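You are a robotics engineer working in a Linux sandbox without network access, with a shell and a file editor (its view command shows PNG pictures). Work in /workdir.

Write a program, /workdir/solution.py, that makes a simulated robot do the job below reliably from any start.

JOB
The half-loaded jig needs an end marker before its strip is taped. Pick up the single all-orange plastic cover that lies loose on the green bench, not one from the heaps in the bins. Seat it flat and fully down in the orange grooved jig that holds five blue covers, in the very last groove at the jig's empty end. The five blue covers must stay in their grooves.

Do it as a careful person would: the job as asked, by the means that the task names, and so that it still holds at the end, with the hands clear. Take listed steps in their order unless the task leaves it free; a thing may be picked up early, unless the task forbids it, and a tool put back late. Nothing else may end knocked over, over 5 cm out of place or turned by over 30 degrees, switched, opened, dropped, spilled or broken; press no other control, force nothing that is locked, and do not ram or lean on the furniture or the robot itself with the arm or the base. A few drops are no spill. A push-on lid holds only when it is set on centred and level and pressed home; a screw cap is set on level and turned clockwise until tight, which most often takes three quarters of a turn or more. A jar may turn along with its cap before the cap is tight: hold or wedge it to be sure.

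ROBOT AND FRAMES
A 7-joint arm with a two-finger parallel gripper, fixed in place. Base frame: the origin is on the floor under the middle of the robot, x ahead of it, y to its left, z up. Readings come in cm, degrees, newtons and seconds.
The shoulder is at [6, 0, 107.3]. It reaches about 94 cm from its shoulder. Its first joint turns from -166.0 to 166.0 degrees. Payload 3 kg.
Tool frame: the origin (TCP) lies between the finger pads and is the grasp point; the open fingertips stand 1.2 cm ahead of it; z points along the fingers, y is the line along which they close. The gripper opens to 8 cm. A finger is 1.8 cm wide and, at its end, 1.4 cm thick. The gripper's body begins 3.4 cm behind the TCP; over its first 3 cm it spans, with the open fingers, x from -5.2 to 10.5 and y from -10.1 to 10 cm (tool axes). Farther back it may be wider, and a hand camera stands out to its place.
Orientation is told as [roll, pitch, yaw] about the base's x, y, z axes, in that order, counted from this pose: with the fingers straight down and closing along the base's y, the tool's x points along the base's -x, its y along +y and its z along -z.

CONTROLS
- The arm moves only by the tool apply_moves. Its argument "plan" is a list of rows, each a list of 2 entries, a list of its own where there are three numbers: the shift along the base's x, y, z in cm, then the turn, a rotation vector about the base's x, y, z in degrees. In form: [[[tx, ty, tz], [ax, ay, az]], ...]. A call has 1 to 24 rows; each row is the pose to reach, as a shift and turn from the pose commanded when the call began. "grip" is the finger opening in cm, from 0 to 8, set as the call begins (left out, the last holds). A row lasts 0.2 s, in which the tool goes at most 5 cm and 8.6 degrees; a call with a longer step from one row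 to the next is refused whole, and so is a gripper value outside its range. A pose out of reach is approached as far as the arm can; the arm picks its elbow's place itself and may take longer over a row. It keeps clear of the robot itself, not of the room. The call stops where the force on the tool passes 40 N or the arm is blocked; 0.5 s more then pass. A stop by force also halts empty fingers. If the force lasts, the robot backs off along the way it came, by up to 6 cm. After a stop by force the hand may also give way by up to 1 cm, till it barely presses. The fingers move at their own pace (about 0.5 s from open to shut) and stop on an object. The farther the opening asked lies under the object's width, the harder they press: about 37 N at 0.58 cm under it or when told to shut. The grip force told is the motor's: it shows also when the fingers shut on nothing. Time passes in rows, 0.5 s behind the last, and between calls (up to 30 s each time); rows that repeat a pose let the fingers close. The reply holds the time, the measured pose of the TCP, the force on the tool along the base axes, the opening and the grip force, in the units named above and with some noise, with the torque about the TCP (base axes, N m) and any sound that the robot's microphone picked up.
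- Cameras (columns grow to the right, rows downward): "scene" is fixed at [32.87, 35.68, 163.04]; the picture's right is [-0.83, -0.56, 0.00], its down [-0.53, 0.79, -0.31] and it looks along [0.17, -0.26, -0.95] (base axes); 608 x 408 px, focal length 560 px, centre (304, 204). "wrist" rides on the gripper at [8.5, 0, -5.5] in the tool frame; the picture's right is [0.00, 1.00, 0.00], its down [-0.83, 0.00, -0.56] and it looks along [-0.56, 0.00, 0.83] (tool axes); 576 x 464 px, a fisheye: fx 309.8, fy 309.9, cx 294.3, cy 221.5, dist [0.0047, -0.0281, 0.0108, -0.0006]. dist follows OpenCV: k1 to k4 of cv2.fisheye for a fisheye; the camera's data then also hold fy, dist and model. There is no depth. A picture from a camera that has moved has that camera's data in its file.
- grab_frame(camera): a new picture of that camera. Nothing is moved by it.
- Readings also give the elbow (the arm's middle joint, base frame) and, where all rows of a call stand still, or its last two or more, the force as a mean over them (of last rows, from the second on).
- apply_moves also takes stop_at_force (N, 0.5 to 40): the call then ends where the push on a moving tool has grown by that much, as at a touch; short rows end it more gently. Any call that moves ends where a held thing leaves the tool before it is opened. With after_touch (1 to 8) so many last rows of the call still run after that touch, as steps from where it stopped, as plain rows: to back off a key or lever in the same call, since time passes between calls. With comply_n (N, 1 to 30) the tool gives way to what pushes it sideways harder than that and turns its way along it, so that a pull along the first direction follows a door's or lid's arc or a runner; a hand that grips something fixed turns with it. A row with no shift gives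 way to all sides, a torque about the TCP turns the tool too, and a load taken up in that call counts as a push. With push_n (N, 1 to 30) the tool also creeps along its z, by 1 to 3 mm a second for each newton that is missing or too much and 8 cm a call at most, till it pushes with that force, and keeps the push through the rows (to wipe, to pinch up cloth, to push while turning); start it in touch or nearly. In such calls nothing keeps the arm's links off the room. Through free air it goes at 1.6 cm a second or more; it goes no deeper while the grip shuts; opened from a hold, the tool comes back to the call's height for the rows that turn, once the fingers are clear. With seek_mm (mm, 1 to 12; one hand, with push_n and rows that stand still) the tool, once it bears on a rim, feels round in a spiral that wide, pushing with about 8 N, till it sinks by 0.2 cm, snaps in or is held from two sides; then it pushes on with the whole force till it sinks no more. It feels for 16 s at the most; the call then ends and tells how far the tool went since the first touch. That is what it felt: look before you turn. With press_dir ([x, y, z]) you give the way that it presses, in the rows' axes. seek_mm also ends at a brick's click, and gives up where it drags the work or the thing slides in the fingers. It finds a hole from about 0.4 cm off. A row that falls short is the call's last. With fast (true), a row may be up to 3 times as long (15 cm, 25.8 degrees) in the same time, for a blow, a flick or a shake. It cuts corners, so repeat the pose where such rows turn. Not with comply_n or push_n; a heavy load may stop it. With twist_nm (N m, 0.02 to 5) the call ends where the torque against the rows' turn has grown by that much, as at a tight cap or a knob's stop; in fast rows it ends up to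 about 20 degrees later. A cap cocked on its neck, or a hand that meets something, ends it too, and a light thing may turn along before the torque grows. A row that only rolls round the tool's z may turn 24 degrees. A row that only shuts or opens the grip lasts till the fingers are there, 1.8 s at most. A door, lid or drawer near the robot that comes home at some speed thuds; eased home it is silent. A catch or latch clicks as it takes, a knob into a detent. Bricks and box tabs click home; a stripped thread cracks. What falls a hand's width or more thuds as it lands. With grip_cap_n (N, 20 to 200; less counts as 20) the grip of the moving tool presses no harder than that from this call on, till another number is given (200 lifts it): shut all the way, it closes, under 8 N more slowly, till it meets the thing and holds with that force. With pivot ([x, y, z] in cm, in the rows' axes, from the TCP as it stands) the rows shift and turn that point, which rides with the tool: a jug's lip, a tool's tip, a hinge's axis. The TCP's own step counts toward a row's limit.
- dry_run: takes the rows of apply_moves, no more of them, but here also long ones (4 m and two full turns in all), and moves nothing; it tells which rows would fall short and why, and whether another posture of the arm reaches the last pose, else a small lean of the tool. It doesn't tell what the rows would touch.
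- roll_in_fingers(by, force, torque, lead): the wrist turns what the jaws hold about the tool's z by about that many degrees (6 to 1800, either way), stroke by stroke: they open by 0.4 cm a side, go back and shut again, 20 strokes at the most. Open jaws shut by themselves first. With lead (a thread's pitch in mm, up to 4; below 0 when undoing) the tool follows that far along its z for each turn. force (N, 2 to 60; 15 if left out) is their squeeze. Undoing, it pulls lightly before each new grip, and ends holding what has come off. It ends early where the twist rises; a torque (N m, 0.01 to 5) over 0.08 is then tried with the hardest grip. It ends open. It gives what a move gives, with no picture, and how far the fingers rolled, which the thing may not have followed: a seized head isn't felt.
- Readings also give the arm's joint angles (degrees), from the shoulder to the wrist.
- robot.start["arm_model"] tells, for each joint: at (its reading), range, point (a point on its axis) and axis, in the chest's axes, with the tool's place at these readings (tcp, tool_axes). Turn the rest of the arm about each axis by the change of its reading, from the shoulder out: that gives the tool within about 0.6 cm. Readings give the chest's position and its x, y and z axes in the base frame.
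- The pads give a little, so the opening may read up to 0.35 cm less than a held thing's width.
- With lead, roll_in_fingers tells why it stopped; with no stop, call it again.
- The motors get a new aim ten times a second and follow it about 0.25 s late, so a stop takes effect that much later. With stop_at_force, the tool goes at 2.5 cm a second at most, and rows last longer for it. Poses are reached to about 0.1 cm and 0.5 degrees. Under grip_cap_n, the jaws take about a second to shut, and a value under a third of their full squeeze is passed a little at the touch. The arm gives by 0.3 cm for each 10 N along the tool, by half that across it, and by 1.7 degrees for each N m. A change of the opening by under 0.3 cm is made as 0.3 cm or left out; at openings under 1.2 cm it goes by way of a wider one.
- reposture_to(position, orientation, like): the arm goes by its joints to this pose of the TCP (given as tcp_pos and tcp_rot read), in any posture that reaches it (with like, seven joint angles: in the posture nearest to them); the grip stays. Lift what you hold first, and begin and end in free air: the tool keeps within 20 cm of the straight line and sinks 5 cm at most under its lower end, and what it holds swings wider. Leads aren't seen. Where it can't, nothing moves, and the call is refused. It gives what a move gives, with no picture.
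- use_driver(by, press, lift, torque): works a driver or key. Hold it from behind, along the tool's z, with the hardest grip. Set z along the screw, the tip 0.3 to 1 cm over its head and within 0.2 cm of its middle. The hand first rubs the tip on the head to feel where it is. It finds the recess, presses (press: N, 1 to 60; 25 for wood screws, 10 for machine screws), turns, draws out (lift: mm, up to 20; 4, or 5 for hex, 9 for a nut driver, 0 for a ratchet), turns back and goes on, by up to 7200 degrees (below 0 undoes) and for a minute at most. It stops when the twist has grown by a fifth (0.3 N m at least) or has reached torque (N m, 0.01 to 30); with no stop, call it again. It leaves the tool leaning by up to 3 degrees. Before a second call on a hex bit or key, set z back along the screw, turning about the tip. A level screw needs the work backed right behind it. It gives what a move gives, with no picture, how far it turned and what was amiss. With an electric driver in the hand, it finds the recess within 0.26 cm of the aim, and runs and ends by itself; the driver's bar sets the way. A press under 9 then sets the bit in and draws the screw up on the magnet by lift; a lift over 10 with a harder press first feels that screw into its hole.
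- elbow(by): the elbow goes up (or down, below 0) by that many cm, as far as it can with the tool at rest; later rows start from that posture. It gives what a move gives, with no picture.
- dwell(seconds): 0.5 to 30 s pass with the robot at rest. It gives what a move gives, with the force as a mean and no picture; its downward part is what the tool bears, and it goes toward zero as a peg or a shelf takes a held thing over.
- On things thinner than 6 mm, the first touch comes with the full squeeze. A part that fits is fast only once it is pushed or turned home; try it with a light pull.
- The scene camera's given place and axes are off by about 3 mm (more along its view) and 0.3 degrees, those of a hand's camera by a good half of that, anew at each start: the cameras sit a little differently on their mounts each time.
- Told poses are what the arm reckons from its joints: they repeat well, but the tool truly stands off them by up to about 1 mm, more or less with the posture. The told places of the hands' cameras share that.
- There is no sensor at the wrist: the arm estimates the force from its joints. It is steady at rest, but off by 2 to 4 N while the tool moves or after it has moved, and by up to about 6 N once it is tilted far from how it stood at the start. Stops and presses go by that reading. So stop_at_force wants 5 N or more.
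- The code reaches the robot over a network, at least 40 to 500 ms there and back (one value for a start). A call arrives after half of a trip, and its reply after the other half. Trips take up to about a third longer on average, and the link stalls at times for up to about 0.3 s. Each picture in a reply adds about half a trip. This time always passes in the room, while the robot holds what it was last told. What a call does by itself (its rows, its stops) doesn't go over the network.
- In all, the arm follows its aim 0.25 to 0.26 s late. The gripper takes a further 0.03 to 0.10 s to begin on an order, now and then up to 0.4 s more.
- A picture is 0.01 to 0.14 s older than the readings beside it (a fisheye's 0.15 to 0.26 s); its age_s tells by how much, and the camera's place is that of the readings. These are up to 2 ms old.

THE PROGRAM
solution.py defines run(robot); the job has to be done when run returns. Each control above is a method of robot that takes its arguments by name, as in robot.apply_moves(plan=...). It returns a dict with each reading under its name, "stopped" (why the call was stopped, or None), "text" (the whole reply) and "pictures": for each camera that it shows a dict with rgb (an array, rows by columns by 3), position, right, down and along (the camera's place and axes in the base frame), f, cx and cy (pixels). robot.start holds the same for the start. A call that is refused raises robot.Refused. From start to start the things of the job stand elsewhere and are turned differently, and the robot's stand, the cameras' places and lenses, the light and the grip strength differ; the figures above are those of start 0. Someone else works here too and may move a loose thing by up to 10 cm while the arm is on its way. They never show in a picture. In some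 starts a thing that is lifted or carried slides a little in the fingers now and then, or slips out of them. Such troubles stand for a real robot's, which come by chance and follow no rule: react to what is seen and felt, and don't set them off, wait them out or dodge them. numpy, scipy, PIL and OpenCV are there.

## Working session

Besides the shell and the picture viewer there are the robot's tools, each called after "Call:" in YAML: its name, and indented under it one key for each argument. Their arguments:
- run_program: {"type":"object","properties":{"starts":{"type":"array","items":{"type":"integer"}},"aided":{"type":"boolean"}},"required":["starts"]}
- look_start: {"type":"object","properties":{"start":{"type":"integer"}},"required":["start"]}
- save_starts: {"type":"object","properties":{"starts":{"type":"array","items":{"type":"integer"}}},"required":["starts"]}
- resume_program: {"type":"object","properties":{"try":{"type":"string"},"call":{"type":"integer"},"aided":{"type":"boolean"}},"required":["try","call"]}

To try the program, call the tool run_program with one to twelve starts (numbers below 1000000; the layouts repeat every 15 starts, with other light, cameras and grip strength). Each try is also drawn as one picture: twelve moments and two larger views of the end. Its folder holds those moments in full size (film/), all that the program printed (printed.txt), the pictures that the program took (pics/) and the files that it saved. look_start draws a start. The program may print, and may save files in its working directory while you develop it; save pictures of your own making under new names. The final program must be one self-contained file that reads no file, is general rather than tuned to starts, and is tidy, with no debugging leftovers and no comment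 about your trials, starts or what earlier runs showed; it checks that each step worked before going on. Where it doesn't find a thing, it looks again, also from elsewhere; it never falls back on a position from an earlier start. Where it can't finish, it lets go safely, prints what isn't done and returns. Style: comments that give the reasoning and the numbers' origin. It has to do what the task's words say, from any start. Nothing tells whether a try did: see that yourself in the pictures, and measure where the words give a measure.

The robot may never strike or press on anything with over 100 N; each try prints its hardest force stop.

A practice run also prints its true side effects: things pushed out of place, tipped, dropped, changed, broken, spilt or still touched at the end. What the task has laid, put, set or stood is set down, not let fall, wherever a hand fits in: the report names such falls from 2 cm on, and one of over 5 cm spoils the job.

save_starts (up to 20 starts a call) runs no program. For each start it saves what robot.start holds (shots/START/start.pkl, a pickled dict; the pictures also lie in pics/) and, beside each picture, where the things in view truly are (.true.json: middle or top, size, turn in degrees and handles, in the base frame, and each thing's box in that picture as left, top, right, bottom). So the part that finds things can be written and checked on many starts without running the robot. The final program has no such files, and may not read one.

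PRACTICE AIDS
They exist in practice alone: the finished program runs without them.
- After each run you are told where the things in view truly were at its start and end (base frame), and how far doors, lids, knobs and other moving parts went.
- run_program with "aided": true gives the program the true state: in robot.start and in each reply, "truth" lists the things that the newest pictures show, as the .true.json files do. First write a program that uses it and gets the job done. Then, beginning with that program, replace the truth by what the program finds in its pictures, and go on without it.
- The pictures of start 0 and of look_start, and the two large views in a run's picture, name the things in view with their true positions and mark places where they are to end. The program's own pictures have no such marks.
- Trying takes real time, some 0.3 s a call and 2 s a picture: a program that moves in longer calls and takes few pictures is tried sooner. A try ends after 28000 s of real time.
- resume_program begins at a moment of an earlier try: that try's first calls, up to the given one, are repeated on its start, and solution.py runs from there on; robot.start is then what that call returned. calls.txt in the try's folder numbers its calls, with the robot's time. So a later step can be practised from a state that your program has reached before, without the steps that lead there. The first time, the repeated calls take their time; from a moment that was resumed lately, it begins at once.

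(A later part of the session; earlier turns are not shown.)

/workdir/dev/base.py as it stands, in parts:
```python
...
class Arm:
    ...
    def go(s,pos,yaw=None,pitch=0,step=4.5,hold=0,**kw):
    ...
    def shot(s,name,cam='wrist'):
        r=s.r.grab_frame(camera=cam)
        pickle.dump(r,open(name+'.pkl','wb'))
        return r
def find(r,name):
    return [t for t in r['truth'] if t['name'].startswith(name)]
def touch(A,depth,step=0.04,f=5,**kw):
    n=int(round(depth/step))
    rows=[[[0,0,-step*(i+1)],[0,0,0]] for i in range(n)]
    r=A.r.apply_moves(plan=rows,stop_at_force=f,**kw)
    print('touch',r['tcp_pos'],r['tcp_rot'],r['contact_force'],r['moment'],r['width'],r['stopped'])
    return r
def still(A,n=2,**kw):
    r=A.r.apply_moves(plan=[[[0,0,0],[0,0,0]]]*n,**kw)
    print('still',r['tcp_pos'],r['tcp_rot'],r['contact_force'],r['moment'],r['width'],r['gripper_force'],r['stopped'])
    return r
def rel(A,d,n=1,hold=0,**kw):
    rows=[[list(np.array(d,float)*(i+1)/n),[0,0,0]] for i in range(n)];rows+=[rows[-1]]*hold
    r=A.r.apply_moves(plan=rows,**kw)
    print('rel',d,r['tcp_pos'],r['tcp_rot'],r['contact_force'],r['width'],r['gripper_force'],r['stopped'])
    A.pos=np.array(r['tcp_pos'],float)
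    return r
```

View /workdir/dev/o.png

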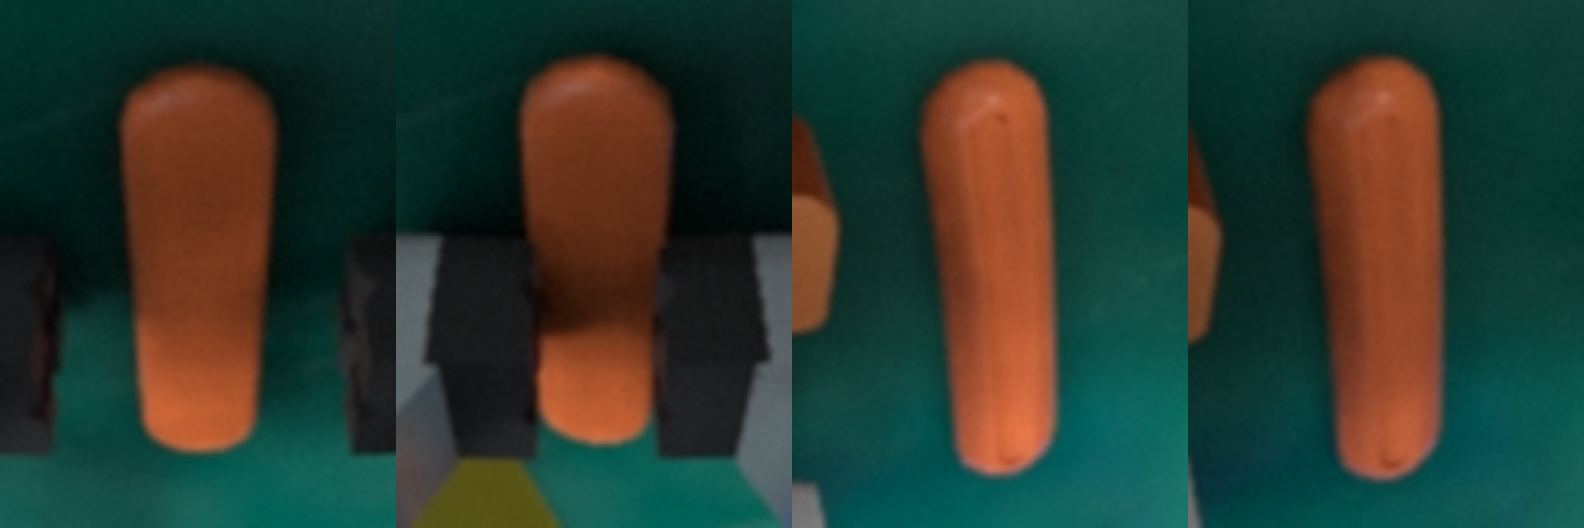

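View /workdir/runs/003_start0/film.png

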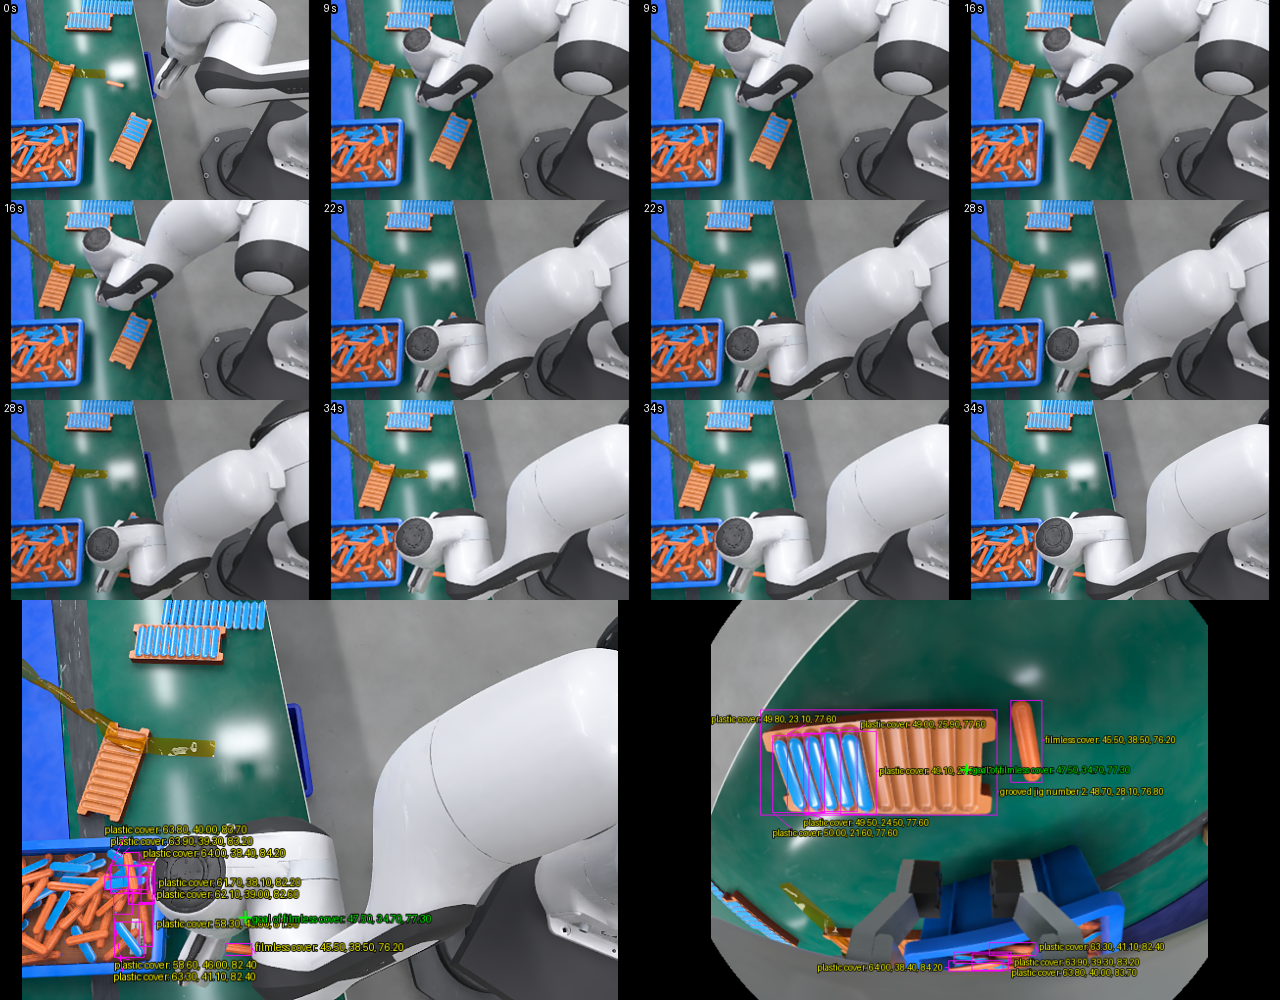

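```bash
cd /workdir; cat dev/base.py > solution.py; cat >> solution.py <<'E'
def tr(A,name):
    t=find(A.shot(name),'filmless'); print('   TRUTH',name,[(x['centre'],x['yaw'],x['tilt'],x['foot_top_z']) for x in t]); return t[0]
def run(robot):
    A=Arm(robot)
    c=find(robot.start,'filmless')[0]; g=find(robot.start,'tenth')[0]
    cp=np.array(c['centre']); yaw=(c['yaw']+35)%180-35
    A.go([cp[0],cp[1],88],yaw,grip=2.6)
    A.go([cp[0],cp[1],79],yaw)
    k=0
    for up,grip,cap in [(0.0,0.7,200),(0.08,0.7,200),(0.08,0.0,20),(0.15,0,20),(0.0,0,20)]:
        k+=1
        print('== case',up,grip,cap)
        c=tr(A,f'a{k}'); cp=np.array(c['centre']); yaw=(c['yaw']+35)%180-35
        r=A.go([cp[0],cp[1],77.7],yaw,hold=1)
        r=touch(A,0.96)
        if up: rel(A,[0,0,up+.05],hold=1)
        still(A,6,grip=grip,grip_cap_n=cap)
        tr(A,f'b{k}')
        rel(A,[0,0,1],n=3,hold=1)
        tr(A,f'c{k}')
        rel(A,[0,0,-0.9],n=3,hold=1)
        still(A,3,grip=2.6)
        rel(A,[0,0,1],n=3,hold=1)
E
```

```text
(no output)
```

Call:
run_program:
  starts: [0,1]
  aided: true

```text
start 0: the program ran to its end; ended at 74 s after 55 calls; force stops 0; side effects: none; picture: runs/004_start0/film.png
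truly, at the start (base frame, cm): filmless cover middle [64.4, 15.5, 76.2], turned 19.0 degrees; tenth groove of jig 2 top [47.5, 34.7, 77.3], turned 10.0 degrees; plastic cover middle [50.0, 21.6, 77.6], turned 10.0 degrees; plastic cover middle [49.8, 23.1, 77.6], turned 10.0 degrees; plastic cover middle [49.5, 24.5, 77.6], turned 10.0 degrees; plastic cover middle [49.0, 25.9, 77.6], turned 10.0 degrees; plastic cover middle [49.1, 27.5, 77.6], turned 10.0 degrees; grooved jig number 2 middle [48.7, 28.1, 76.8], turned 10.0 degrees; plastic cover middle [61.7, 38.1, 82.2], turned 142.0 degrees; plastic cover middle [64.0, 38.4, 84.2], turned -37.0 degrees; plastic cover middle [62.1, 39.0, 82.6], turned 92.0 degrees; plastic cover middle [64.5, 37.1, 81.9], turned -141.0 degrees; plastic cover middle [63.9, 39.3, 83.2], turned -111.0 degrees; plastic cover middle [66.1, 37.6, 82.9], turned -173.0 degrees; plastic cover middle [63.8, 40.0, 83.7], turned -140.0 degrees; plastic cover middle [65.8, 38.6, 82.5], turned 156.0 degrees
truly, at the end (base frame, cm): filmless cover middle [64.6, 15.2, 76.2], turned 19.0 degrees; tenth groove of jig 2 top [47.5, 34.7, 77.3], turned 10.0 degrees; plastic cover middle [50.0, 21.6, 77.6], turned 10.0 degrees; plastic cover middle [49.8, 23.1, 77.6], turned 10.0 degrees; plastic cover middle [49.5, 24.5, 77.6], turned 10.0 degrees; plastic cover middle [49.0, 25.9, 77.6], turned 10.0 degrees; grooved jig number 1 middle [79.9, 26.8, 76.8], turned 21.0 degrees; plastic cover middle [49.1, 27.5, 77.6], turned 10.0 degrees; grooved jig number 2 middle [48.7, 28.1, 76.8], turned 10.0 degrees; plastic cover middle [64.5, 37.1, 81.9], turned -141.0 degrees; plastic cover middle [66.1, 37.6, 82.9], turned -173.0 degrees; plastic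 cover middle [61.7, 38.1, 82.2], turned 142.0 degrees; plastic cover middle [80.7, -2.0, 77.6], turned -58.0 degrees; plastic cover middle [65.8, 38.6, 82.5], turned 156.0 degrees; plastic cover middle [64.0, 38.4, 84.2], turned -37.0 degrees; plastic cover middle [82.0, -1.2, 77.6], turned -58.0 degrees
.4, 76.3], 20.0, 2, [76.0, 76.6])]
rel [0, 0, 1] [64.41, 15.42, 78.37] [0.1, 0.1, 19.1] [-0.1, 0.0, -0.8] 1.21 17.2 None
   TRUTH c3 [([64.5, 15.4, 77.3], 19.0, 2, [77.0, 77.6])]
rel [0, 0, -0.9] [64.39, 15.42, 77.5] [0.1, 0.1, 19.1] [-0.5, 0.5, 0.3] 1.21 16.7 None
still [64.39, 15.42, 77.5] [0.1, 0.1, 19.1] [-0.5, 0.7, 0.4] [-0.15, -0.25, -0.02] 2.61 0.2 None
rel [0, 0, 1] [64.38, 15.42, 78.44] [0.1, 0.1, 19.1] [-1.0, 0.3, -1.0] 2.61 0.1 None
== case 0.15 0 20
   TRUTH a4 [([64.5, 15.4, 76.2], 19.0, 0, [76.0, 76.5])]
go [64.5 15.4 77.7] 19.0 -> [64.46, 15.46, 77.74] [0.1, 0.1, 19.1] [-0.7, 1.7, -0.2] 2.61 0.1 None []
touch [64.47, 15.41, 77.24] [0.0, 0.1, 19.1] [-1.6, 0.5, -0.6] [-0.16, -0.31, -0.1] 2.61 stopped in row 18: the force on the tool changed by as much as was asked; the commanded pose now lies on the row's line, as far along as the tool got
rel [0, 0, 0.2] [64.49, 15.4, 77.45] [0.1, 0.1, 19.1] [-1.5, -0.5, -0.3] 2.61 0.0 None
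still [64.48, 15.4, 77.44] [0.1, 0.1, 19.1] [-1.3, -0.3, -0.5] [0.0, -0.26, -0.21] 1.21 17.5 None
   TRUTH b4 [([64.5, 15.4, 76.3], 19.0, 10, [76.0, 76.7])]
rel [0, 0, 1] [64.51, 15.41, 78.44] [0.1, 0.1, 19.1] [-0.8, 0.9, -0.2] 1.21 18.1 None
   TRUTH c4 [([64.5, 15.4, 77.3], 19.0, 10, [77.0, 77.7])]
rel [0, 0, -0.9] [64.51, 15.41, 77.53] [0.1, 0.1, 19.1] [0.1, 0.9, 0.6] 1.21 17.8 None
still [64.51, 15.41, 77.53] [0.1, 0.1, 19.1] [0.0, 1.1, 0.7] [-0.12, -0.05, 0.06] 2.61 0.1 None
rel [0, 0, 1] [64.5, 15.41, 78.5] [0.1, 0.1, 19.1] [-0.2, 0.3, -1.2] 2.61 0.0 None
== case 0.0 0 20
   TRUTH a5 [([64.5, 15.3, 76.2], 19.0, 0, [76.0, 76.5])]
go [64.5 15.3 77.7] 19.0 -> [64.5, 15.29, 77.74] [0.1, 0.1, 19.1] [-0.3, 0.4, -1.1] 2.61 0.1 None []
touch [64.48, 15.28, 77.24] [0.0, 0.1, 19.1] [-1.2, 1.3, 1.1] [-0.1, -0.23, 0.07] 2.61 stopped in row 16: the force on the tool changed by as much as was asked; the commanded pose now lies on the row's line, as far along as the tool got
still [64.49, 15.27, 77.24] [0.0, 0.1, 19.1] [-1.1, 1.1, 0.6] [-0.06, -0.23, 0.05] 1.21 17.7 None
   TRUTH b5 [([64.6, 15.3, 76.4], 19.0, 11, [76.0, 76.8])]
rel [0, 0, 1] [64.49, 15.29, 78.21] [0.0, 0.1, 19.1] [-1.2, 0.9, -0.8] 1.21 18.2 None
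   TRUTH c5 [([64.6, 15.3, 77.3], 19.0, 11, [77.0, 77.7])]
rel [0, 0, -0.9] [64.49, 15.3, 77.32] [0.0, 0.1, 19.1] [0.7, 0.3, -0.2] 1.21 18.2 None
still [64.49, 15.31, 77.33] [0.0, 0.1, 19.1] [0.5, 0.3, -0.1] [0.0, -0.07, 0.1] 2.61 0.1 None
rel [0, 0, 1] [64.5, 15.31, 78.32] [0.0, 0.1, 19.1] [-0.6, 0.3, -1.8] 2.61 0.0 None

start 1: the program ran to its end; ended at 76 s after 55 calls; force stops 0; side effects: none; picture: runs/004_start1/film.png
truly, at the start (base frame, cm): filmless cover middle [41.1, 65.8, 76.2], turned 140.0 degrees; tenth groove of jig 2 top [19.1, 68.1, 77.3], turned 55.0 degrees; plastic cover middle [26.3, 63.0, 77.6], turned 55.0 degrees; plastic cover middle [27.7, 62.3, 77.6], turned 55.0 degrees; plastic cover middle [25.3, 64.1, 77.6], turned 55.0 degrees; plastic cover middle [28.9, 61.5, 77.6], turned 55.0 degrees; plastic cover middle [30.1, 60.7, 77.6], turned 55.0 degrees; grooved jig number 2 middle [24.6, 64.3, 76.8], turned 55.0 degrees; plastic cover middle [26.7, 80.6, 82.2], turned -173.0 degrees; plastic cover middle [20.8, 81.6, 81.9], turned -176.0 degrees; plastic cover middle [26.3, 81.5, 82.6], turned 137.0 degrees; plastic cover middle [28.1, 82.4, 84.2], turned 8.0 degrees; plastic cover middle [27.4, 82.9, 83.2], turned -66.0 degrees; plastic cover middle [26.8, 83.4, 83.7], turned -95.0 degrees; plastic cover middle [29.3, 81.9, 81.9], turned -96.0 degrees; plastic cover middle [18.9, 84.0, 82.4], turned 31.0 degrees
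truly, at the end (base frame, cm): filmless cover middle [41.3, 65.8, 76.2], turned 140.0 degrees; tenth groove of jig 2 top [19.1, 68.1, 77.3], turned 55.0 degrees; plastic cover middle [30.1, 60.7, 77.6], turned 55.0 degrees; plastic cover middle [28.9, 61.5, 77.6], turned 55.0 degrees; plastic cover middle [27.7, 62.3, 77.6], turned 55.0 degrees; plastic cover middle [26.3, 63.0, 77.6], turned 55.0 degrees; plastic cover middle [25.3, 64.1, 77.6], turned 55.0 degrees; grooved jig number 2 middle [24.6, 64.3, 76.8], turned 55.0 degrees; plastic cover middle [29.3, 81.9, 81.9], turned -96.0 degrees; grooved jig number 1 middle [47.5, 85.4, 76.8], turned 66.0 degrees; plastic cover middle [26.7, 80.6, 82.2], turned -173.0 degrees; plastic cover middle [26.3, 81.5, 82.6], turned 137.0 degrees; plastic cover middle [20.8, 81.6, 81.9], turned -176.0 degrees; plastic cover middle [68.4, 65.6, 77.6], turned -13.0 degrees; plastic cover middle [68.8, 67.1, 77.6], turned -13.0 degrees; plastic cover middle [69.4, 68.5, 77.6], turned -13.0 degrees
 65.8, 76.3], 140.0, 7, [76.0, 76.6])]
rel [0, 0, 1] [41.11, 65.83, 78.3] [0.1, 0.0, 140.0] [1.4, 0.1, -1.1] 1.2 17.3 None
   TRUTH c3 [([41.2, 65.8, 77.3], 140.0, 7, [76.9, 77.6])]
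rel [0, 0, -0.9] [41.09, 65.8, 77.46] [0.0, 0.0, 140.0] [0.4, -0.3, -0.5] 1.2 17.3 None
still [41.09, 65.8, 77.46] [0.1, 0.0, 140.0] [0.4, -0.3, -0.5] [0.05, 0.11, -0.02] 2.62 0.1 None
rel [0, 0, 1] [41.1, 65.78, 78.45] [0.1, 0.0, 140.0] [0.6, 0.5, -1.4] 2.62 0.1 None
== case 0.15 0 20
   TRUTH a4 [([41.2, 65.8, 76.2], 140.0, 0, [76.0, 76.5])]
go [41.2 65.8 77.7] 140.0 -> [41.21, 65.79, 77.66] [0.1, 0.0, 140.0] [1.7, -0.2, 0.3] 2.62 0.1 None []
touch [41.21, 65.88, 77.21] [0.1, 0.0, 140.0] [0.4, 0.4, 1.6] [-0.11, 0.12, 0.03] 2.62 stopped in row 20: the force on the tool changed by as much as was asked; the commanded pose now lies on the row's line, as far along as the tool got
rel [0, 0, 0.2] [41.21, 65.79, 77.42] [0.1, 0.0, 140.0] [0.8, 1.2, -0.3] 2.62 0.0 None
still [41.21, 65.86, 77.4] [0.1, 0.0, 140.0] [1.4, 1.0, 0.0] [-0.19, 0.22, 0.01] 1.2 17.1 None
   TRUTH b4 [([41.2, 65.9, 76.3], 140.0, 6, [76.0, 76.6])]
rel [0, 0, 1] [41.2, 65.86, 78.41] [0.1, 0.0, 140.0] [1.9, 0.4, -1.0] 1.2 17.6 None
   TRUTH c4 [([41.2, 65.9, 77.3], 140.0, 6, [77.0, 77.6])]
rel [0, 0, -0.9] [41.19, 65.81, 77.51] [0.1, 0.0, 140.0] [2.4, 0.3, 0.2] 1.2 17.4 None
still [41.19, 65.8, 77.51] [0.1, 0.0, 140.0] [2.3, 0.4, 0.2] [-0.04, 0.28, 0.19] 2.62 0.0 None
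rel [0, 0, 1] [41.18, 65.83, 78.55] [0.1, 0.0, 140.0] [2.1, 0.7, -0.7] 2.62 0.1 None
== case 0.0 0 20
   TRUTH a5 [([41.2, 65.8, 76.2], 140.0, 0, [76.0, 76.5])]
go [41.2 65.8 77.7] 140.0 -> [41.16, 65.84, 77.7] [0.1, 0.0, 140.0] [2.2, 0.8, 0.5] 2.62 0.0 None []
touch [41.19, 65.85, 77.23] [0.1, 0.0, 140.0] [1.2, 1.1, 1.0] [-0.14, 0.28, 0.15] 2.62 stopped in row 17: the force on the tool changed by as much as was asked; the commanded pose now lies on the row's line, as far along as the tool got
still [41.18, 65.84, 77.23] [0.1, 0.0, 140.0] [1.2, 1.3, 0.1] [-0.13, 0.24, 0.14] 1.2 17.0 None
   TRUTH b5 [([41.2, 65.8, 76.3], 140.0, 6, [76.0, 76.6])]
rel [0, 0, 1] [41.27, 65.81, 78.2] [0.1, 0.0, 140.0] [0.6, -0.3, 0.3] 1.2 16.8 None
   TRUTH c5 [([41.3, 65.8, 77.3], 140.0, 6, [77.0, 77.6])]
rel [0, 0, -0.9] [41.23, 65.78, 77.34] [0.1, 0.0, 140.0] [0.6, -1.5, 1.3] 1.2 16.9 None
still [41.23, 65.77, 77.34] [0.1, 0.0, 140.0] [0.7, -1.5, 1.4] [0.16, 0.14, 0.24] 2.62 0.1 None
rel [0, 0, 1] [41.21, 65.79, 78.33] [0.1, 0.0, 140.0] [1.4, -1.1, 0.0] 2.62 0.0 None
```

```bash
cd /workdir; for d in $(ls -d runs/* | tail -2); do echo $d; grep -E "==|TRUTH|still|touch" $d/printed.txt | cut -c1-120; done
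```

```text
runs/004_start0
== case 0.0 0.7 200
   TRUTH a1 [([64.4, 15.5, 76.2], 19.0, 0, [76.0, 76.5])]
touch [64.4, 15.49, 77.25] [0.1, 0.1, 19.1] [-0.8, 0.8, 0.2] [-0.06, -0.05, 0.01] 2.54 stopped in row 18: the force on t
still [64.4, 15.5, 77.25] [0.1, 0.1, 19.1] [0.3, 0.5, -0.2] [-0.01, 0.04, 0.01] 1.17 29.4 None
   TRUTH b1 [([64.4, 15.5, 76.3], 19.0, 8, [76.0, 76.7])]
   TRUTH c1 [([64.4, 15.5, 77.3], 19.0, 8, [77.0, 77.7])]
still [64.4, 15.53, 77.32] [0.1, 0.1, 19.1] [-0.1, 0.2, -0.7] [-0.03, -0.17, -0.02] 2.57 0.1 None
== case 0.08 0.7 200
   TRUTH a2 [([64.4, 15.5, 76.2], 19.0, 0, [76.0, 76.5])]
touch [64.38, 15.52, 77.25] [0.0, 0.1, 19.1] [-0.6, 1.5, -0.2] [-0.26, -0.14, 0.07] 2.57 stopped in row 18: the force on
still [64.42, 15.53, 77.4] [0.1, 0.1, 19.1] [0.0, 0.6, -1.1] [-0.16, -0.02, -0.03] 1.21 28.3 None
   TRUTH b2 [([64.4, 15.5, 76.3], 19.0, 8, [76.0, 76.7])]
   TRUTH c2 [([64.4, 15.5, 77.3], 19.0, 8, [77.0, 77.7])]
still [64.4, 15.52, 77.49] [0.1, 0.1, 19.1] [-1.0, 0.1, -0.5] [-0.02, -0.25, -0.07] 2.57 0.0 None
== case 0.08 0.0 20
   TRUTH a3 [([64.4, 15.5, 76.2], 19.0, 0, [76.0, 76.5])]
touch [64.32, 15.49, 77.24] [0.0, 0.1, 19.1] [-0.1, 0.9, 0.5] [-0.07, -0.21, -0.11] 2.57 stopped in row 18: the force on
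still [64.4, 15.4, 77.34] [0.1, 0.1, 19.1] [-1.6, 0.0, -0.5] [0.08, -0.29, -0.12] 1.21 17.6 None
   TRUTH b3 [([64.5, 15.4, 76.3], 20.0, 2, [76.0, 76.6])]
   TRUTH c3 [([64.5, 15.4, 77.3], 19.0, 2, [77.0, 77.6])]
still [64.39, 15.42, 77.5] [0.1, 0.1, 19.1] [-0.5, 0.7, 0.4] [-0.15, -0.25, -0.02] 2.61 0.2 None
== case 0.15 0 20
   TRUTH a4 [([64.5, 15.4, 76.2], 19.0, 0, [76.0, 76.5])]
touch [64.47, 15.41, 77.24] [0.0, 0.1, 19.1] [-1.6, 0.5, -0.6] [-0.16, -0.31, -0.1] 2.61 stopped in row 18: the force on
still [64.48, 15.4, 77.44] [0.1, 0.1, 19.1] [-1.3, -0.3, -0.5] [0.0, -0.26, -0.21] 1.21 17.5 None
   TRUTH b4 [([64.5, 15.4, 76.3], 19.0, 10, [76.0, 76.7])]
   TRUTH c4 [([64.5, 15.4, 77.3], 19.0, 10, [77.0, 77.7])]
still [64.51, 15.41, 77.53] [0.1, 0.1, 19.1] [0.0, 1.1, 0.7] [-0.12, -0.05, 0.06] 2.61 0.1 None
== case 0.0 0 20
   TRUTH a5 [([64.5, 15.3, 76.2], 19.0, 0, [76.0, 76.5])]
touch [64.48, 15.28, 77.24] [0.0, 0.1, 19.1] [-1.2, 1.3, 1.1] [-0.1, -0.23, 0.07] 2.61 stopped in row 16: the force on t
still [64.49, 15.27, 77.24] [0.0, 0.1, 19.1] [-1.1, 1.1, 0.6] [-0.06, -0.23, 0.05] 1.21 17.7 None
   TRUTH b5 [([64.6, 15.3, 76.4], 19.0, 11, [76.0, 76.8])]
   TRUTH c5 [([64.6, 15.3, 77.3], 19.0, 11, [77.0, 77.7])]
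still [64.49, 15.31, 77.33] [0.0, 0.1, 19.1] [0.5, 0.3, -0.1] [0.0, -0.07, 0.1] 2.61 0.1 None
runs/004_start1
== case 0.0 0.7 200
   TRUTH a1 [([41.1, 65.8, 76.2], 140.0, 0, [76.0, 76.5])]
touch [41.06, 65.8, 77.22] [0.1, 0.0, 140.0] [1.7, 0.3, 0.8] [0.03, 0.35, 0.09] 2.62 stopped in row 18: the force on the
still [41.06, 65.8, 77.22] [0.1, 0.0, 140.0] [1.7, 0.2, 0.8] [0.01, 0.33, 0.08] 1.2 27.2 None
   TRUTH b1 [([41.1, 65.8, 76.3], 140.0, 8, [76.0, 76.7])]
   TRUTH c1 [([41.1, 65.8, 77.3], 140.0, 8, [76.9, 77.6])]
still [41.08, 65.79, 77.35] [0.1, 0.0, 140.0] [1.1, 0.3, -0.3] [0.04, 0.06, 0.06] 2.59 0.1 None
== case 0.08 0.7 200
   TRUTH a2 [([41.1, 65.8, 76.2], 140.0, 0, [76.0, 76.5])]
touch [41.13, 65.82, 77.21] [0.1, 0.0, 140.0] [0.8, -0.9, -0.1] [0.1, 0.17, 0.06] 2.59 stopped in row 19: the force on t
still [41.13, 65.81, 77.33] [0.1, 0.0, 140.0] [0.6, -0.9, -0.8] [0.11, 0.17, 0.02] 1.2 27.2 None
   TRUTH b2 [([41.1, 65.8, 76.3], 140.0, 0, [76.0, 76.5])]
   TRUTH c2 [([41.1, 65.8, 77.3], 140.0, 0, [77.0, 77.5])]
still [41.11, 65.76, 77.45] [0.1, 0.0, 140.0] [1.5, -0.5, 0.4] [0.19, 0.25, 0.06] 2.59 0.0 None
== case 0.08 0.0 20
   TRUTH a3 [([41.1, 65.8, 76.2], 140.0, 0, [76.0, 76.5])]
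touch [41.09, 65.84, 77.24] [0.1, 0.0, 140.0] [1.3, -0.8, -0.1] [0.11, 0.33, 0.15] 2.59 stopped in row 17: the force on 
still [41.1, 65.83, 77.32] [0.1, 0.0, 140.0] [1.6, -0.4, -0.9] [0.02, 0.33, 0.15] 1.2 17.5 None
   TRUTH b3 [([41.2, 65.8, 76.3], 140.0, 7, [76.0, 76.6])]
   TRUTH c3 [([41.2, 65.8, 77.3], 140.0, 7, [76.9, 77.6])]
still [41.09, 65.8, 77.46] [0.1, 0.0, 140.0] [0.4, -0.3, -0.5] [0.05, 0.11, -0.02] 2.62 0.1 None
== case 0.15 0 20
   TRUTH a4 [([41.2, 65.8, 76.2], 140.0, 0, [76.0, 76.5])]
touch [41.21, 65.88, 77.21] [0.1, 0.0, 140.0] [0.4, 0.4, 1.6] [-0.11, 0.12, 0.03] 2.62 stopped in row 20: the force on t
still [41.21, 65.86, 77.4] [0.1, 0.0, 140.0] [1.4, 1.0, 0.0] [-0.19, 0.22, 0.01] 1.2 17.1 None
   TRUTH b4 [([41.2, 65.9, 76.3], 140.0, 6, [76.0, 76.6])]
   TRUTH c4 [([41.2, 65.9, 77.3], 140.0, 6, [77.0, 77.6])]
still [41.19, 65.8, 77.51] [0.1, 0.0, 140.0] [2.3, 0.4, 0.2] [-0.04, 0.28, 0.19] 2.62 0.0 None
== case 0.0 0 20
   TRUTH a5 [([41.2, 65.8, 76.2], 140.0, 0, [76.0, 76.5])]
touch [41.19, 65.85, 77.23] [0.1, 0.0, 140.0] [1.2, 1.1, 1.0] [-0.14, 0.28, 0.15] 2.62 stopped in row 17: the force on t
still [41.18, 65.84, 77.23] [0.1, 0.0, 140.0] [1.2, 1.3, 0.1] [-0.13, 0.24, 0.14] 1.2 17.0 None
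   TRUTH b5 [([41.2, 65.8, 76.3], 140.0, 6, [76.0, 76.6])]
   TRUTH c5 [([41.3, 65.8, 77.3], 140.0, 6, [77.0, 77.6])]
still [41.23, 65.77, 77.34] [0.1, 0.0, 140.0] [0.7, -1.5, 1.4] [0.16, 0.14, 0.24] 2.62 0.1 None
```

```bash
cd /workdir; cat > dev/quiet.py <<'E'
_L=open('log.txt','w')
import builtins
def print(*a): builtins.print(*a,file=_L,flush=True)
def tr(A,name):
    r=A.shot(name);t=find(r,'filmless'); print('   TRUTH',name,[(x['centre'],x['yaw'],x['tilt'],x['foot_top_z']) for x in t],[(x['top'],x['yaw']) for x in find(r,'tenth')]); return t[0] if t else None
E
cat dev/base.py dev/quiet.py > solution.py; cat >> solution.py <<'E'
def run(robot):
    A=Arm(robot)
    c=find(robot.start,'filmless')[0]; g=find(robot.start,'tenth')[0]
    cp=np.array(c['centre']); yaw=(c['yaw']+35)%180-35
    A.go([cp[0],cp[1],94],yaw,grip=2.6)
    c=tr(A,f'a0'); cp=np.array(c['centre']); yaw=(c['yaw']+35)%180-35
    A.go([cp[0],cp[1],84],yaw,hold=1)
    c=tr(A,f'a1'); cp=np.array(c['centre']); yaw=(c['yaw']+35)%180-35
    A.go([cp[0],cp[1],79],yaw)
    r=A.go([cp[0],cp[1],77.7],yaw,hold=1)
    tr(A,f'a2')
    r=touch(A,0.96)
    rel(A,[0,0,.12],hold=1)
    still(A,6,grip=0)
    tr(A,f'b')
    rel(A,[0,0,3.5],n=4,hold=1)
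    tr(A,f'c')
    gp=np.array(g['top']);yaw=g['yaw']+.2
    A.go([gp[0],gp[1],80.8],yaw,step=1.5,hold=1);tr(A,'d')
    A.go([gp[0],gp[1],79.5],yaw,hold=1);tr(A,'e')
    r=touch(A,0.96)
    tr(A,'f')
    still(A,4,grip=2.0)
    tr(A,'g')
    rel(A,[0,0,2],n=3,hold=1)
    tr(A,'h')
    rel(A,[0,0,6],n=3,hold=1)
    tr(A,'i')
E
```

```text
(no output)
```

Call:
run_program:
  starts: [0,1,2,3,4,7]
  aided: true

```text
start 0: the program ran to its end; ended at 31 s after 25 calls; force stops 0; side effects: none; picture: runs/005_start0/film.png
truly, at the start (base frame, cm): filmless cover middle [64.4, 15.5, 76.2], turned 19.0 degrees; tenth groove of jig 2 top [47.5, 34.7, 77.3], turned 10.0 degrees; plastic cover middle [50.0, 21.6, 77.6], turned 10.0 degrees; plastic cover middle [49.8, 23.1, 77.6], turned 10.0 degrees; plastic cover middle [49.5, 24.5, 77.6], turned 10.0 degrees; plastic cover middle [49.0, 25.9, 77.6], turned 10.0 degrees; plastic cover middle [49.1, 27.5, 77.6], turned 10.0 degrees; grooved jig number 2 middle [48.7, 28.1, 76.8], turned 10.0 degrees; plastic cover middle [61.7, 38.1, 82.2], turned 142.0 degrees; plastic cover middle [64.0, 38.4, 84.2], turned -37.0 degrees; plastic cover middle [62.1, 39.0, 82.6], turned 92.0 degrees; plastic cover middle [64.5, 37.1, 81.9], turned -141.0 degrees; plastic cover middle [63.9, 39.3, 83.2], turned -111.0 degrees; plastic cover middle [66.1, 37.6, 82.9], turned -173.0 degrees; plastic cover middle [63.8, 40.0, 83.7], turned -140.0 degrees; plastic cover middle [65.8, 38.6, 82.5], turned 156.0 degrees
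truly, at the end (base frame, cm): filmless cover middle [47.5, 34.7, 77.6], turned 11.0 degrees; tenth groove of jig 2 top [47.5, 34.7, 77.3], turned 10.0 degrees; plastic cover middle [49.1, 27.5, 77.6], turned 10.0 degrees; grooved jig number 2 middle [48.7, 28.1, 76.8], turned 10.0 degrees; plastic cover middle [49.0, 25.9, 77.6], turned 10.0 degrees; plastic cover middle [49.5, 24.5, 77.6], turned 10.0 degrees; plastic cover middle [58.3, 43.0, 81.9], turned 139.0 degrees; plastic cover middle [49.8, 23.1, 77.6], turned 10.0 degrees; plastic cover middle [61.7, 38.1, 82.2], turned 142.0 degrees; plastic cover middle [62.1, 39.0, 82.6], turned 92.0 degrees; plastic cover middle [50.0, 21.6, 77.6], turned 10.0 degrees; plastic cover middle [58.6, 46.0, 82.4], turned -14.0 degrees; plastic cover middle [64.0, 38.4, 84.2], turned -37.0 degrees; plastic cover middle [63.9, 39.3, 83.2], turned -111.0 degrees; plastic cover middle [63.8, 40.0, 83.7], turned -140.0 degrees; plastic cover middle [63.3, 41.1, 82.4], turned 103.0 degrees

start 1: the program ran to its end; ended at 33 s after 25 calls; force stops 0; side effects: reject cover was dragged, not carried; picture: runs/005_start1/film.png
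truly, at the start (base frame, cm): filmless cover middle [41.1, 65.8, 76.2], turned 140.0 degrees; tenth groove of jig 2 top [19.1, 68.1, 77.3], turned 55.0 degrees; plastic cover middle [26.3, 63.0, 77.6], turned 55.0 degrees; plastic cover middle [27.7, 62.3, 77.6], turned 55.0 degrees; plastic cover middle [25.3, 64.1, 77.6], turned 55.0 degrees; plastic cover middle [28.9, 61.5, 77.6], turned 55.0 degrees; plastic cover middle [30.1, 60.7, 77.6], turned 55.0 degrees; grooved jig number 2 middle [24.6, 64.3, 76.8], turned 55.0 degrees; plastic cover middle [26.7, 80.6, 82.2], turned -173.0 degrees; plastic cover middle [20.8, 81.6, 81.9], turned -176.0 degrees; plastic cover middle [26.3, 81.5, 82.6], turned 137.0 degrees; plastic cover middle [28.1, 82.4, 84.2], turned 8.0 degrees; plastic cover middle [27.4, 82.9, 83.2], turned -66.0 degrees; plastic cover middle [26.8, 83.4, 83.7], turned -95.0 degrees; plastic cover middle [29.3, 81.9, 81.9], turned -96.0 degrees; plastic cover middle [18.9, 84.0, 82.4], turned 31.0 degrees
truly, at the end (base frame, cm): filmless cover middle [35.3, 70.9, 76.2], turned 140.0 degrees; tenth groove of jig 2 top [19.1, 68.1, 77.3], turned 56.0 degrees; plastic cover middle [25.3, 64.1, 77.6], turned 55.0 degrees; grooved jig number 2 middle [24.6, 64.3, 76.8], turned 56.0 degrees; plastic cover middle [26.3, 63.0, 77.6], turned 55.0 degrees; plastic cover middle [27.7, 62.3, 77.6], turned 55.0 degrees; plastic cover middle [20.8, 81.6, 81.9], turned -176.0 degrees; plastic cover middle [28.9, 61.5, 77.6], turned 55.0 degrees; plastic cover middle [26.7, 80.6, 82.2], turned -173.0 degrees; plastic cover middle [26.3, 81.5, 82.6], turned 137.0 degrees; plastic cover middle [30.1, 60.7, 77.6], turned 55.0 degrees; plastic cover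 middle [28.1, 82.4, 84.2], turned 8.0 degrees; plastic cover middle [27.4, 82.9, 83.2], turned -66.0 degrees; plastic cover middle [26.8, 83.4, 83.7], turned -95.0 degrees; plastic cover middle [25.7, 83.8, 82.4], turned 148.0 degrees; plastic cover middle [29.3, 81.9, 81.9], turned -96.0 degrees

start 2: the program ran to its end; ended at 35 s after 25 calls; force stops 0; side effects: none; picture: runs/005_start2/film.png
truly, at the start (base frame, cm): filmless cover middle [39.7, 57.2, 76.2], turned -79.0 degrees; tenth groove of jig 2 top [14.1, 58.1, 77.3], turned 55.0 degrees; plastic cover middle [20.3, 54.1, 77.6], turned 55.0 degrees; plastic cover middle [21.3, 53.0, 77.6], turned 55.0 degrees; batch ticket pad middle [-17.0, 56.0, 76.4], turned -3.0 degrees; grooved jig number 2 middle [19.6, 54.3, 76.8], turned 55.0 degrees; plastic cover middle [22.7, 52.3, 77.6], turned 55.0 degrees; plastic cover middle [23.9, 51.5, 77.6], turned 55.0 degrees; plastic cover middle [25.1, 50.7, 77.6], turned 55.0 degrees; plastic cover middle [15.8, 71.6, 81.9], turned -176.0 degrees; plastic cover middle [13.9, 74.0, 82.4], turned 31.0 degrees; plastic cover middle [21.7, 70.6, 82.2], turned -173.0 degrees; batch ticket pad middle [-16.0, 68.0, 76.4], turned 4.0 degrees; plastic cover middle [13.4, 75.3, 81.9], turned 124.0 degrees; plastic cover middle [21.3, 71.5, 82.6], turned 137.0 degrees; plastic cover middle [23.1, 72.4, 84.2], turned 8.0 degrees
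truly, at the end (base frame, cm): filmless cover middle [14.0, 58.1, 77.6], turned -125.0 degrees; tenth groove of jig 2 top [14.1, 58.1, 77.3], turned 55.0 degrees; plastic cover middle [20.3, 54.1, 77.6], turned 55.0 degrees; grooved jig number 2 middle [19.6, 54.4, 76.8], turned 55.0 degrees; plastic cover middle [21.3, 53.0, 77.6], turned 55.0 degrees; plastic cover middle [22.7, 52.3, 77.6], turned 55.0 degrees; plastic cover middle [15.8, 71.6, 81.9], turned -176.0 degrees; plastic cover middle [23.9, 51.5, 77.6], turned 55.0 degrees; plastic cover middle [21.7, 70.6, 82.2], turned -173.0 degrees; plastic cover middle [21.3, 71.5, 82.6], turned 137.0 degrees; plastic cover middle [25.1, 50.7, 77.6], turned 55.0 degrees; plastic cover middle [13.9, 74.0, 82.4], turned 31.0 degrees; plastic cover middle [23.1, 72.4, 84.2], turned 8.0 degrees; plastic cover middle [22.4, 72.9, 83.2], turned -66.0 degrees; plastic cover middle [21.8, 73.4, 83.7], turned -95.0 degrees; plastic cover middle [20.7, 73.8, 82.4], turned 148.0 degrees

start 3: the program ran to its end; ended at 29 s after 25 calls; force stops 0; side effects: none; picture: runs/005_start3/film.png
truly, at the start (base frame, cm): filmless cover middle [28.3, 61.0, 76.2], turned -160.0 degrees; tenth groove of jig 2 top [9.1, 63.1, 77.3], turned 55.0 degrees; plastic cover middle [20.1, 55.7, 77.6], turned 55.0 degrees; plastic cover middle [18.9, 56.5, 77.6], turned 55.0 degrees; plastic cover middle [17.7, 57.3, 77.6], turned 55.0 degrees; plastic cover middle [16.3, 58.0, 77.6], turned 55.0 degrees; plastic cover middle [15.3, 59.1, 77.6], turned 55.0 degrees; grooved jig number 2 middle [14.6, 59.3, 76.8], turned 55.0 degrees; plastic cover middle [16.7, 75.6, 82.2], turned -173.0 degrees; plastic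 cover middle [18.1, 77.4, 84.2], turned 8.0 degrees; plastic cover middle [16.3, 76.5, 82.6], turned 137.0 degrees; plastic cover middle [10.8, 76.6, 81.9], turned -176.0 degrees; plastic cover middle [17.4, 77.9, 83.2], turned -66.0 degrees; plastic cover middle [16.8, 78.4, 83.7], turned -95.0 degrees; plastic cover middle [19.3, 76.9, 81.9], turned -96.0 degrees; plastic cover middle [20.2, 78.3, 82.9], turned -128.0 degrees
truly, at the end (base frame, cm): filmless cover middle [9.1, 63.2, 77.6], turned -124.0 degrees; tenth groove of jig 2 top [9.1, 63.1, 77.3], turned 55.0 degrees; plastic cover middle [15.3, 59.1, 77.6], turned 55.0 degrees; grooved jig number 2 middle [14.6, 59.4, 76.8], turned 55.0 degrees; plastic cover middle [16.3, 58.0, 77.6], turned 55.0 degrees; plastic cover middle [17.7, 57.3, 77.6], turned 55.0 degrees; plastic cover middle [10.8, 76.6, 81.9], turned -176.0 degrees; plastic cover middle [18.9, 56.5, 77.6], turned 55.0 degrees; plastic cover middle [16.7, 75.6, 82.2], turned -173.0 degrees; plastic cover middle [16.3, 76.5, 82.6], turned 137.0 degrees; plastic cover middle [20.1, 55.7, 77.6], turned 55.0 degrees; plastic cover middle [8.9, 79.0, 82.4], turned 31.0 degrees; plastic cover middle [18.1, 77.4, 84.2], turned 8.0 degrees; plastic cover middle [17.4, 77.9, 83.2], turned -66.0 degrees; plastic cover middle [16.8, 78.4, 83.7], turned -95.0 degrees; plastic cover middle [15.7, 78.8, 82.4], turned 148.0 degrees

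start 4: the program ran to its end; ended at 35 s after 25 calls; force stops 0; side effects: none; picture: runs/005_start4/film.png
truly, at the start (base frame, cm): filmless cover middle [67.2, 19.5, 76.2], turned 143.0 degrees; tenth groove of jig 2 top [54.6, 34.7, 77.3], turned 11.0 degrees; plastic cover middle [56.1, 26.0, 77.6], turned 11.0 degrees; plastic cover middle [56.6, 24.5, 77.6], turned 11.0 degrees; plastic cover middle [56.8, 23.1, 77.6], turned 11.0 degrees; plastic cover middle [57.1, 21.6, 77.6], turned 11.0 degrees; plastic cover middle [56.1, 27.5, 77.6], turned 11.0 degrees; grooved jig number 2 middle [55.8, 28.2, 76.8], turned 11.0 degrees; plastic cover middle [68.8, 38.2, 82.2], turned 142.0 degrees; plastic cover middle [65.3, 43.0, 81.9], turned 139.0 degrees; plastic cover middle [69.2, 39.0, 82.6], turned 92.0 degrees; plastic cover middle [71.1, 38.4, 84.2], turned -37.0 degrees; plastic cover middle [70.9, 39.3, 83.2], turned -111.0 degrees; plastic cover middle [70.9, 40.1, 83.7], turned -140.0 degrees; plastic cover middle [65.7, 46.0, 82.4], turned -14.0 degrees; plastic cover middle [71.5, 37.2, 81.9], turned -141.0 degrees
truly, at the end (base frame, cm): filmless cover middle [54.7, 34.7, 77.6], turned 11.0 degrees; tenth groove of jig 2 top [54.6, 34.7, 77.3], turned 11.0 degrees; plastic cover middle [56.1, 27.5, 77.6], turned 11.0 degrees; grooved jig number 2 middle [55.8, 28.2, 76.8], turned 11.0 degrees; plastic cover middle [56.1, 26.0, 77.6], turned 11.0 degrees; plastic cover middle [56.6, 24.5, 77.6], turned 11.0 degrees; plastic cover middle [65.3, 43.0, 81.9], turned 139.0 degrees; plastic cover middle [56.8, 23.1, 77.6], turned 11.0 degrees; plastic cover middle [57.1, 21.6, 77.6], turned 11.0 degrees; plastic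 cover middle [65.7, 46.0, 82.4], turned -14.0 degrees; plastic cover middle [71.1, 38.4, 84.2], turned -37.0 degrees; plastic cover middle [70.9, 39.3, 83.2], turned -111.0 degrees; plastic cover middle [70.9, 40.1, 83.7], turned -140.0 degrees; plastic cover middle [70.4, 41.1, 82.4], turned 103.0 degrees; plastic cover middle [66.2, 47.3, 81.9], turned 79.0 degrees; plastic cover middle [72.4, 39.5, 83.1], turned -113.0 degrees

start 7: the program ran to its end; ended at 34 s after 25 calls; force stops 0; side effects: none; picture: runs/005_start7/film.png
truly, at the start (base frame, cm): filmless cover middle [28.4, 60.5, 76.2], turned 106.0 degrees; tenth groove of jig 2 top [9.1, 63.1, 77.3], turned 55.0 degrees; plastic cover middle [20.1, 55.7, 77.6], turned 55.0 degrees; plastic cover middle [18.9, 56.5, 77.6], turned 55.0 degrees; plastic cover middle [17.7, 57.3, 77.6], turned 55.0 degrees; plastic cover middle [16.3, 58.0, 77.6], turned 55.0 degrees; plastic cover middle [15.3, 59.1, 77.6], turned 55.0 degrees; grooved jig number 2 middle [14.6, 59.3, 76.8], turned 55.0 degrees; plastic cover middle [63.6, 51.3, 76.2], turned -14.0 degrees; plastic cover middle [58.4, 60.6, 77.6], turned -13.0 degrees; plastic cover middle [63.9, 52.8, 76.2], turned -15.0 degrees; plastic cover middle [58.8, 62.1, 77.6], turned -13.0 degrees; plastic cover middle [64.2, 54.2, 76.2], turned -15.0 degrees
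truly, at the end (base frame, cm): filmless cover middle [9.2, 63.3, 77.6], turned 55.0 degrees; tenth groove of jig 2 top [9.1, 63.1, 77.3], turned 56.0 degrees; plastic cover middle [15.3, 59.1, 77.6], turned 55.0 degrees; grooved jig number 2 middle [14.5, 59.3, 76.8], turned 56.0 degrees; plastic cover middle [16.3, 58.0, 77.6], turned 56.0 degrees; plastic cover middle [17.7, 57.3, 77.6], turned 56.0 degrees; plastic cover middle [10.8, 76.6, 81.9], turned -176.0 degrees; plastic cover middle [18.9, 56.5, 77.6], turned 56.0 degrees; plastic cover middle [16.7, 75.6, 82.2], turned -173.0 degrees; plastic cover middle [16.3, 76.5, 82.6], turned 137.0 degrees; plastic cover middle [20.1, 55.7, 77.6], turned 55.0 degrees; plastic cover middle [8.9, 79.0, 82.4], turned 31.0 degrees; plastic cover middle [18.1, 77.4, 84.2], turned 8.0 degrees; plastic cover middle [17.4, 77.9, 83.2], turned -66.0 degrees; plastic cover middle [16.8, 78.4, 83.7], turned -95.0 degrees; plastic cover middle [15.7, 78.8, 82.4], turned 148.0 degrees
```

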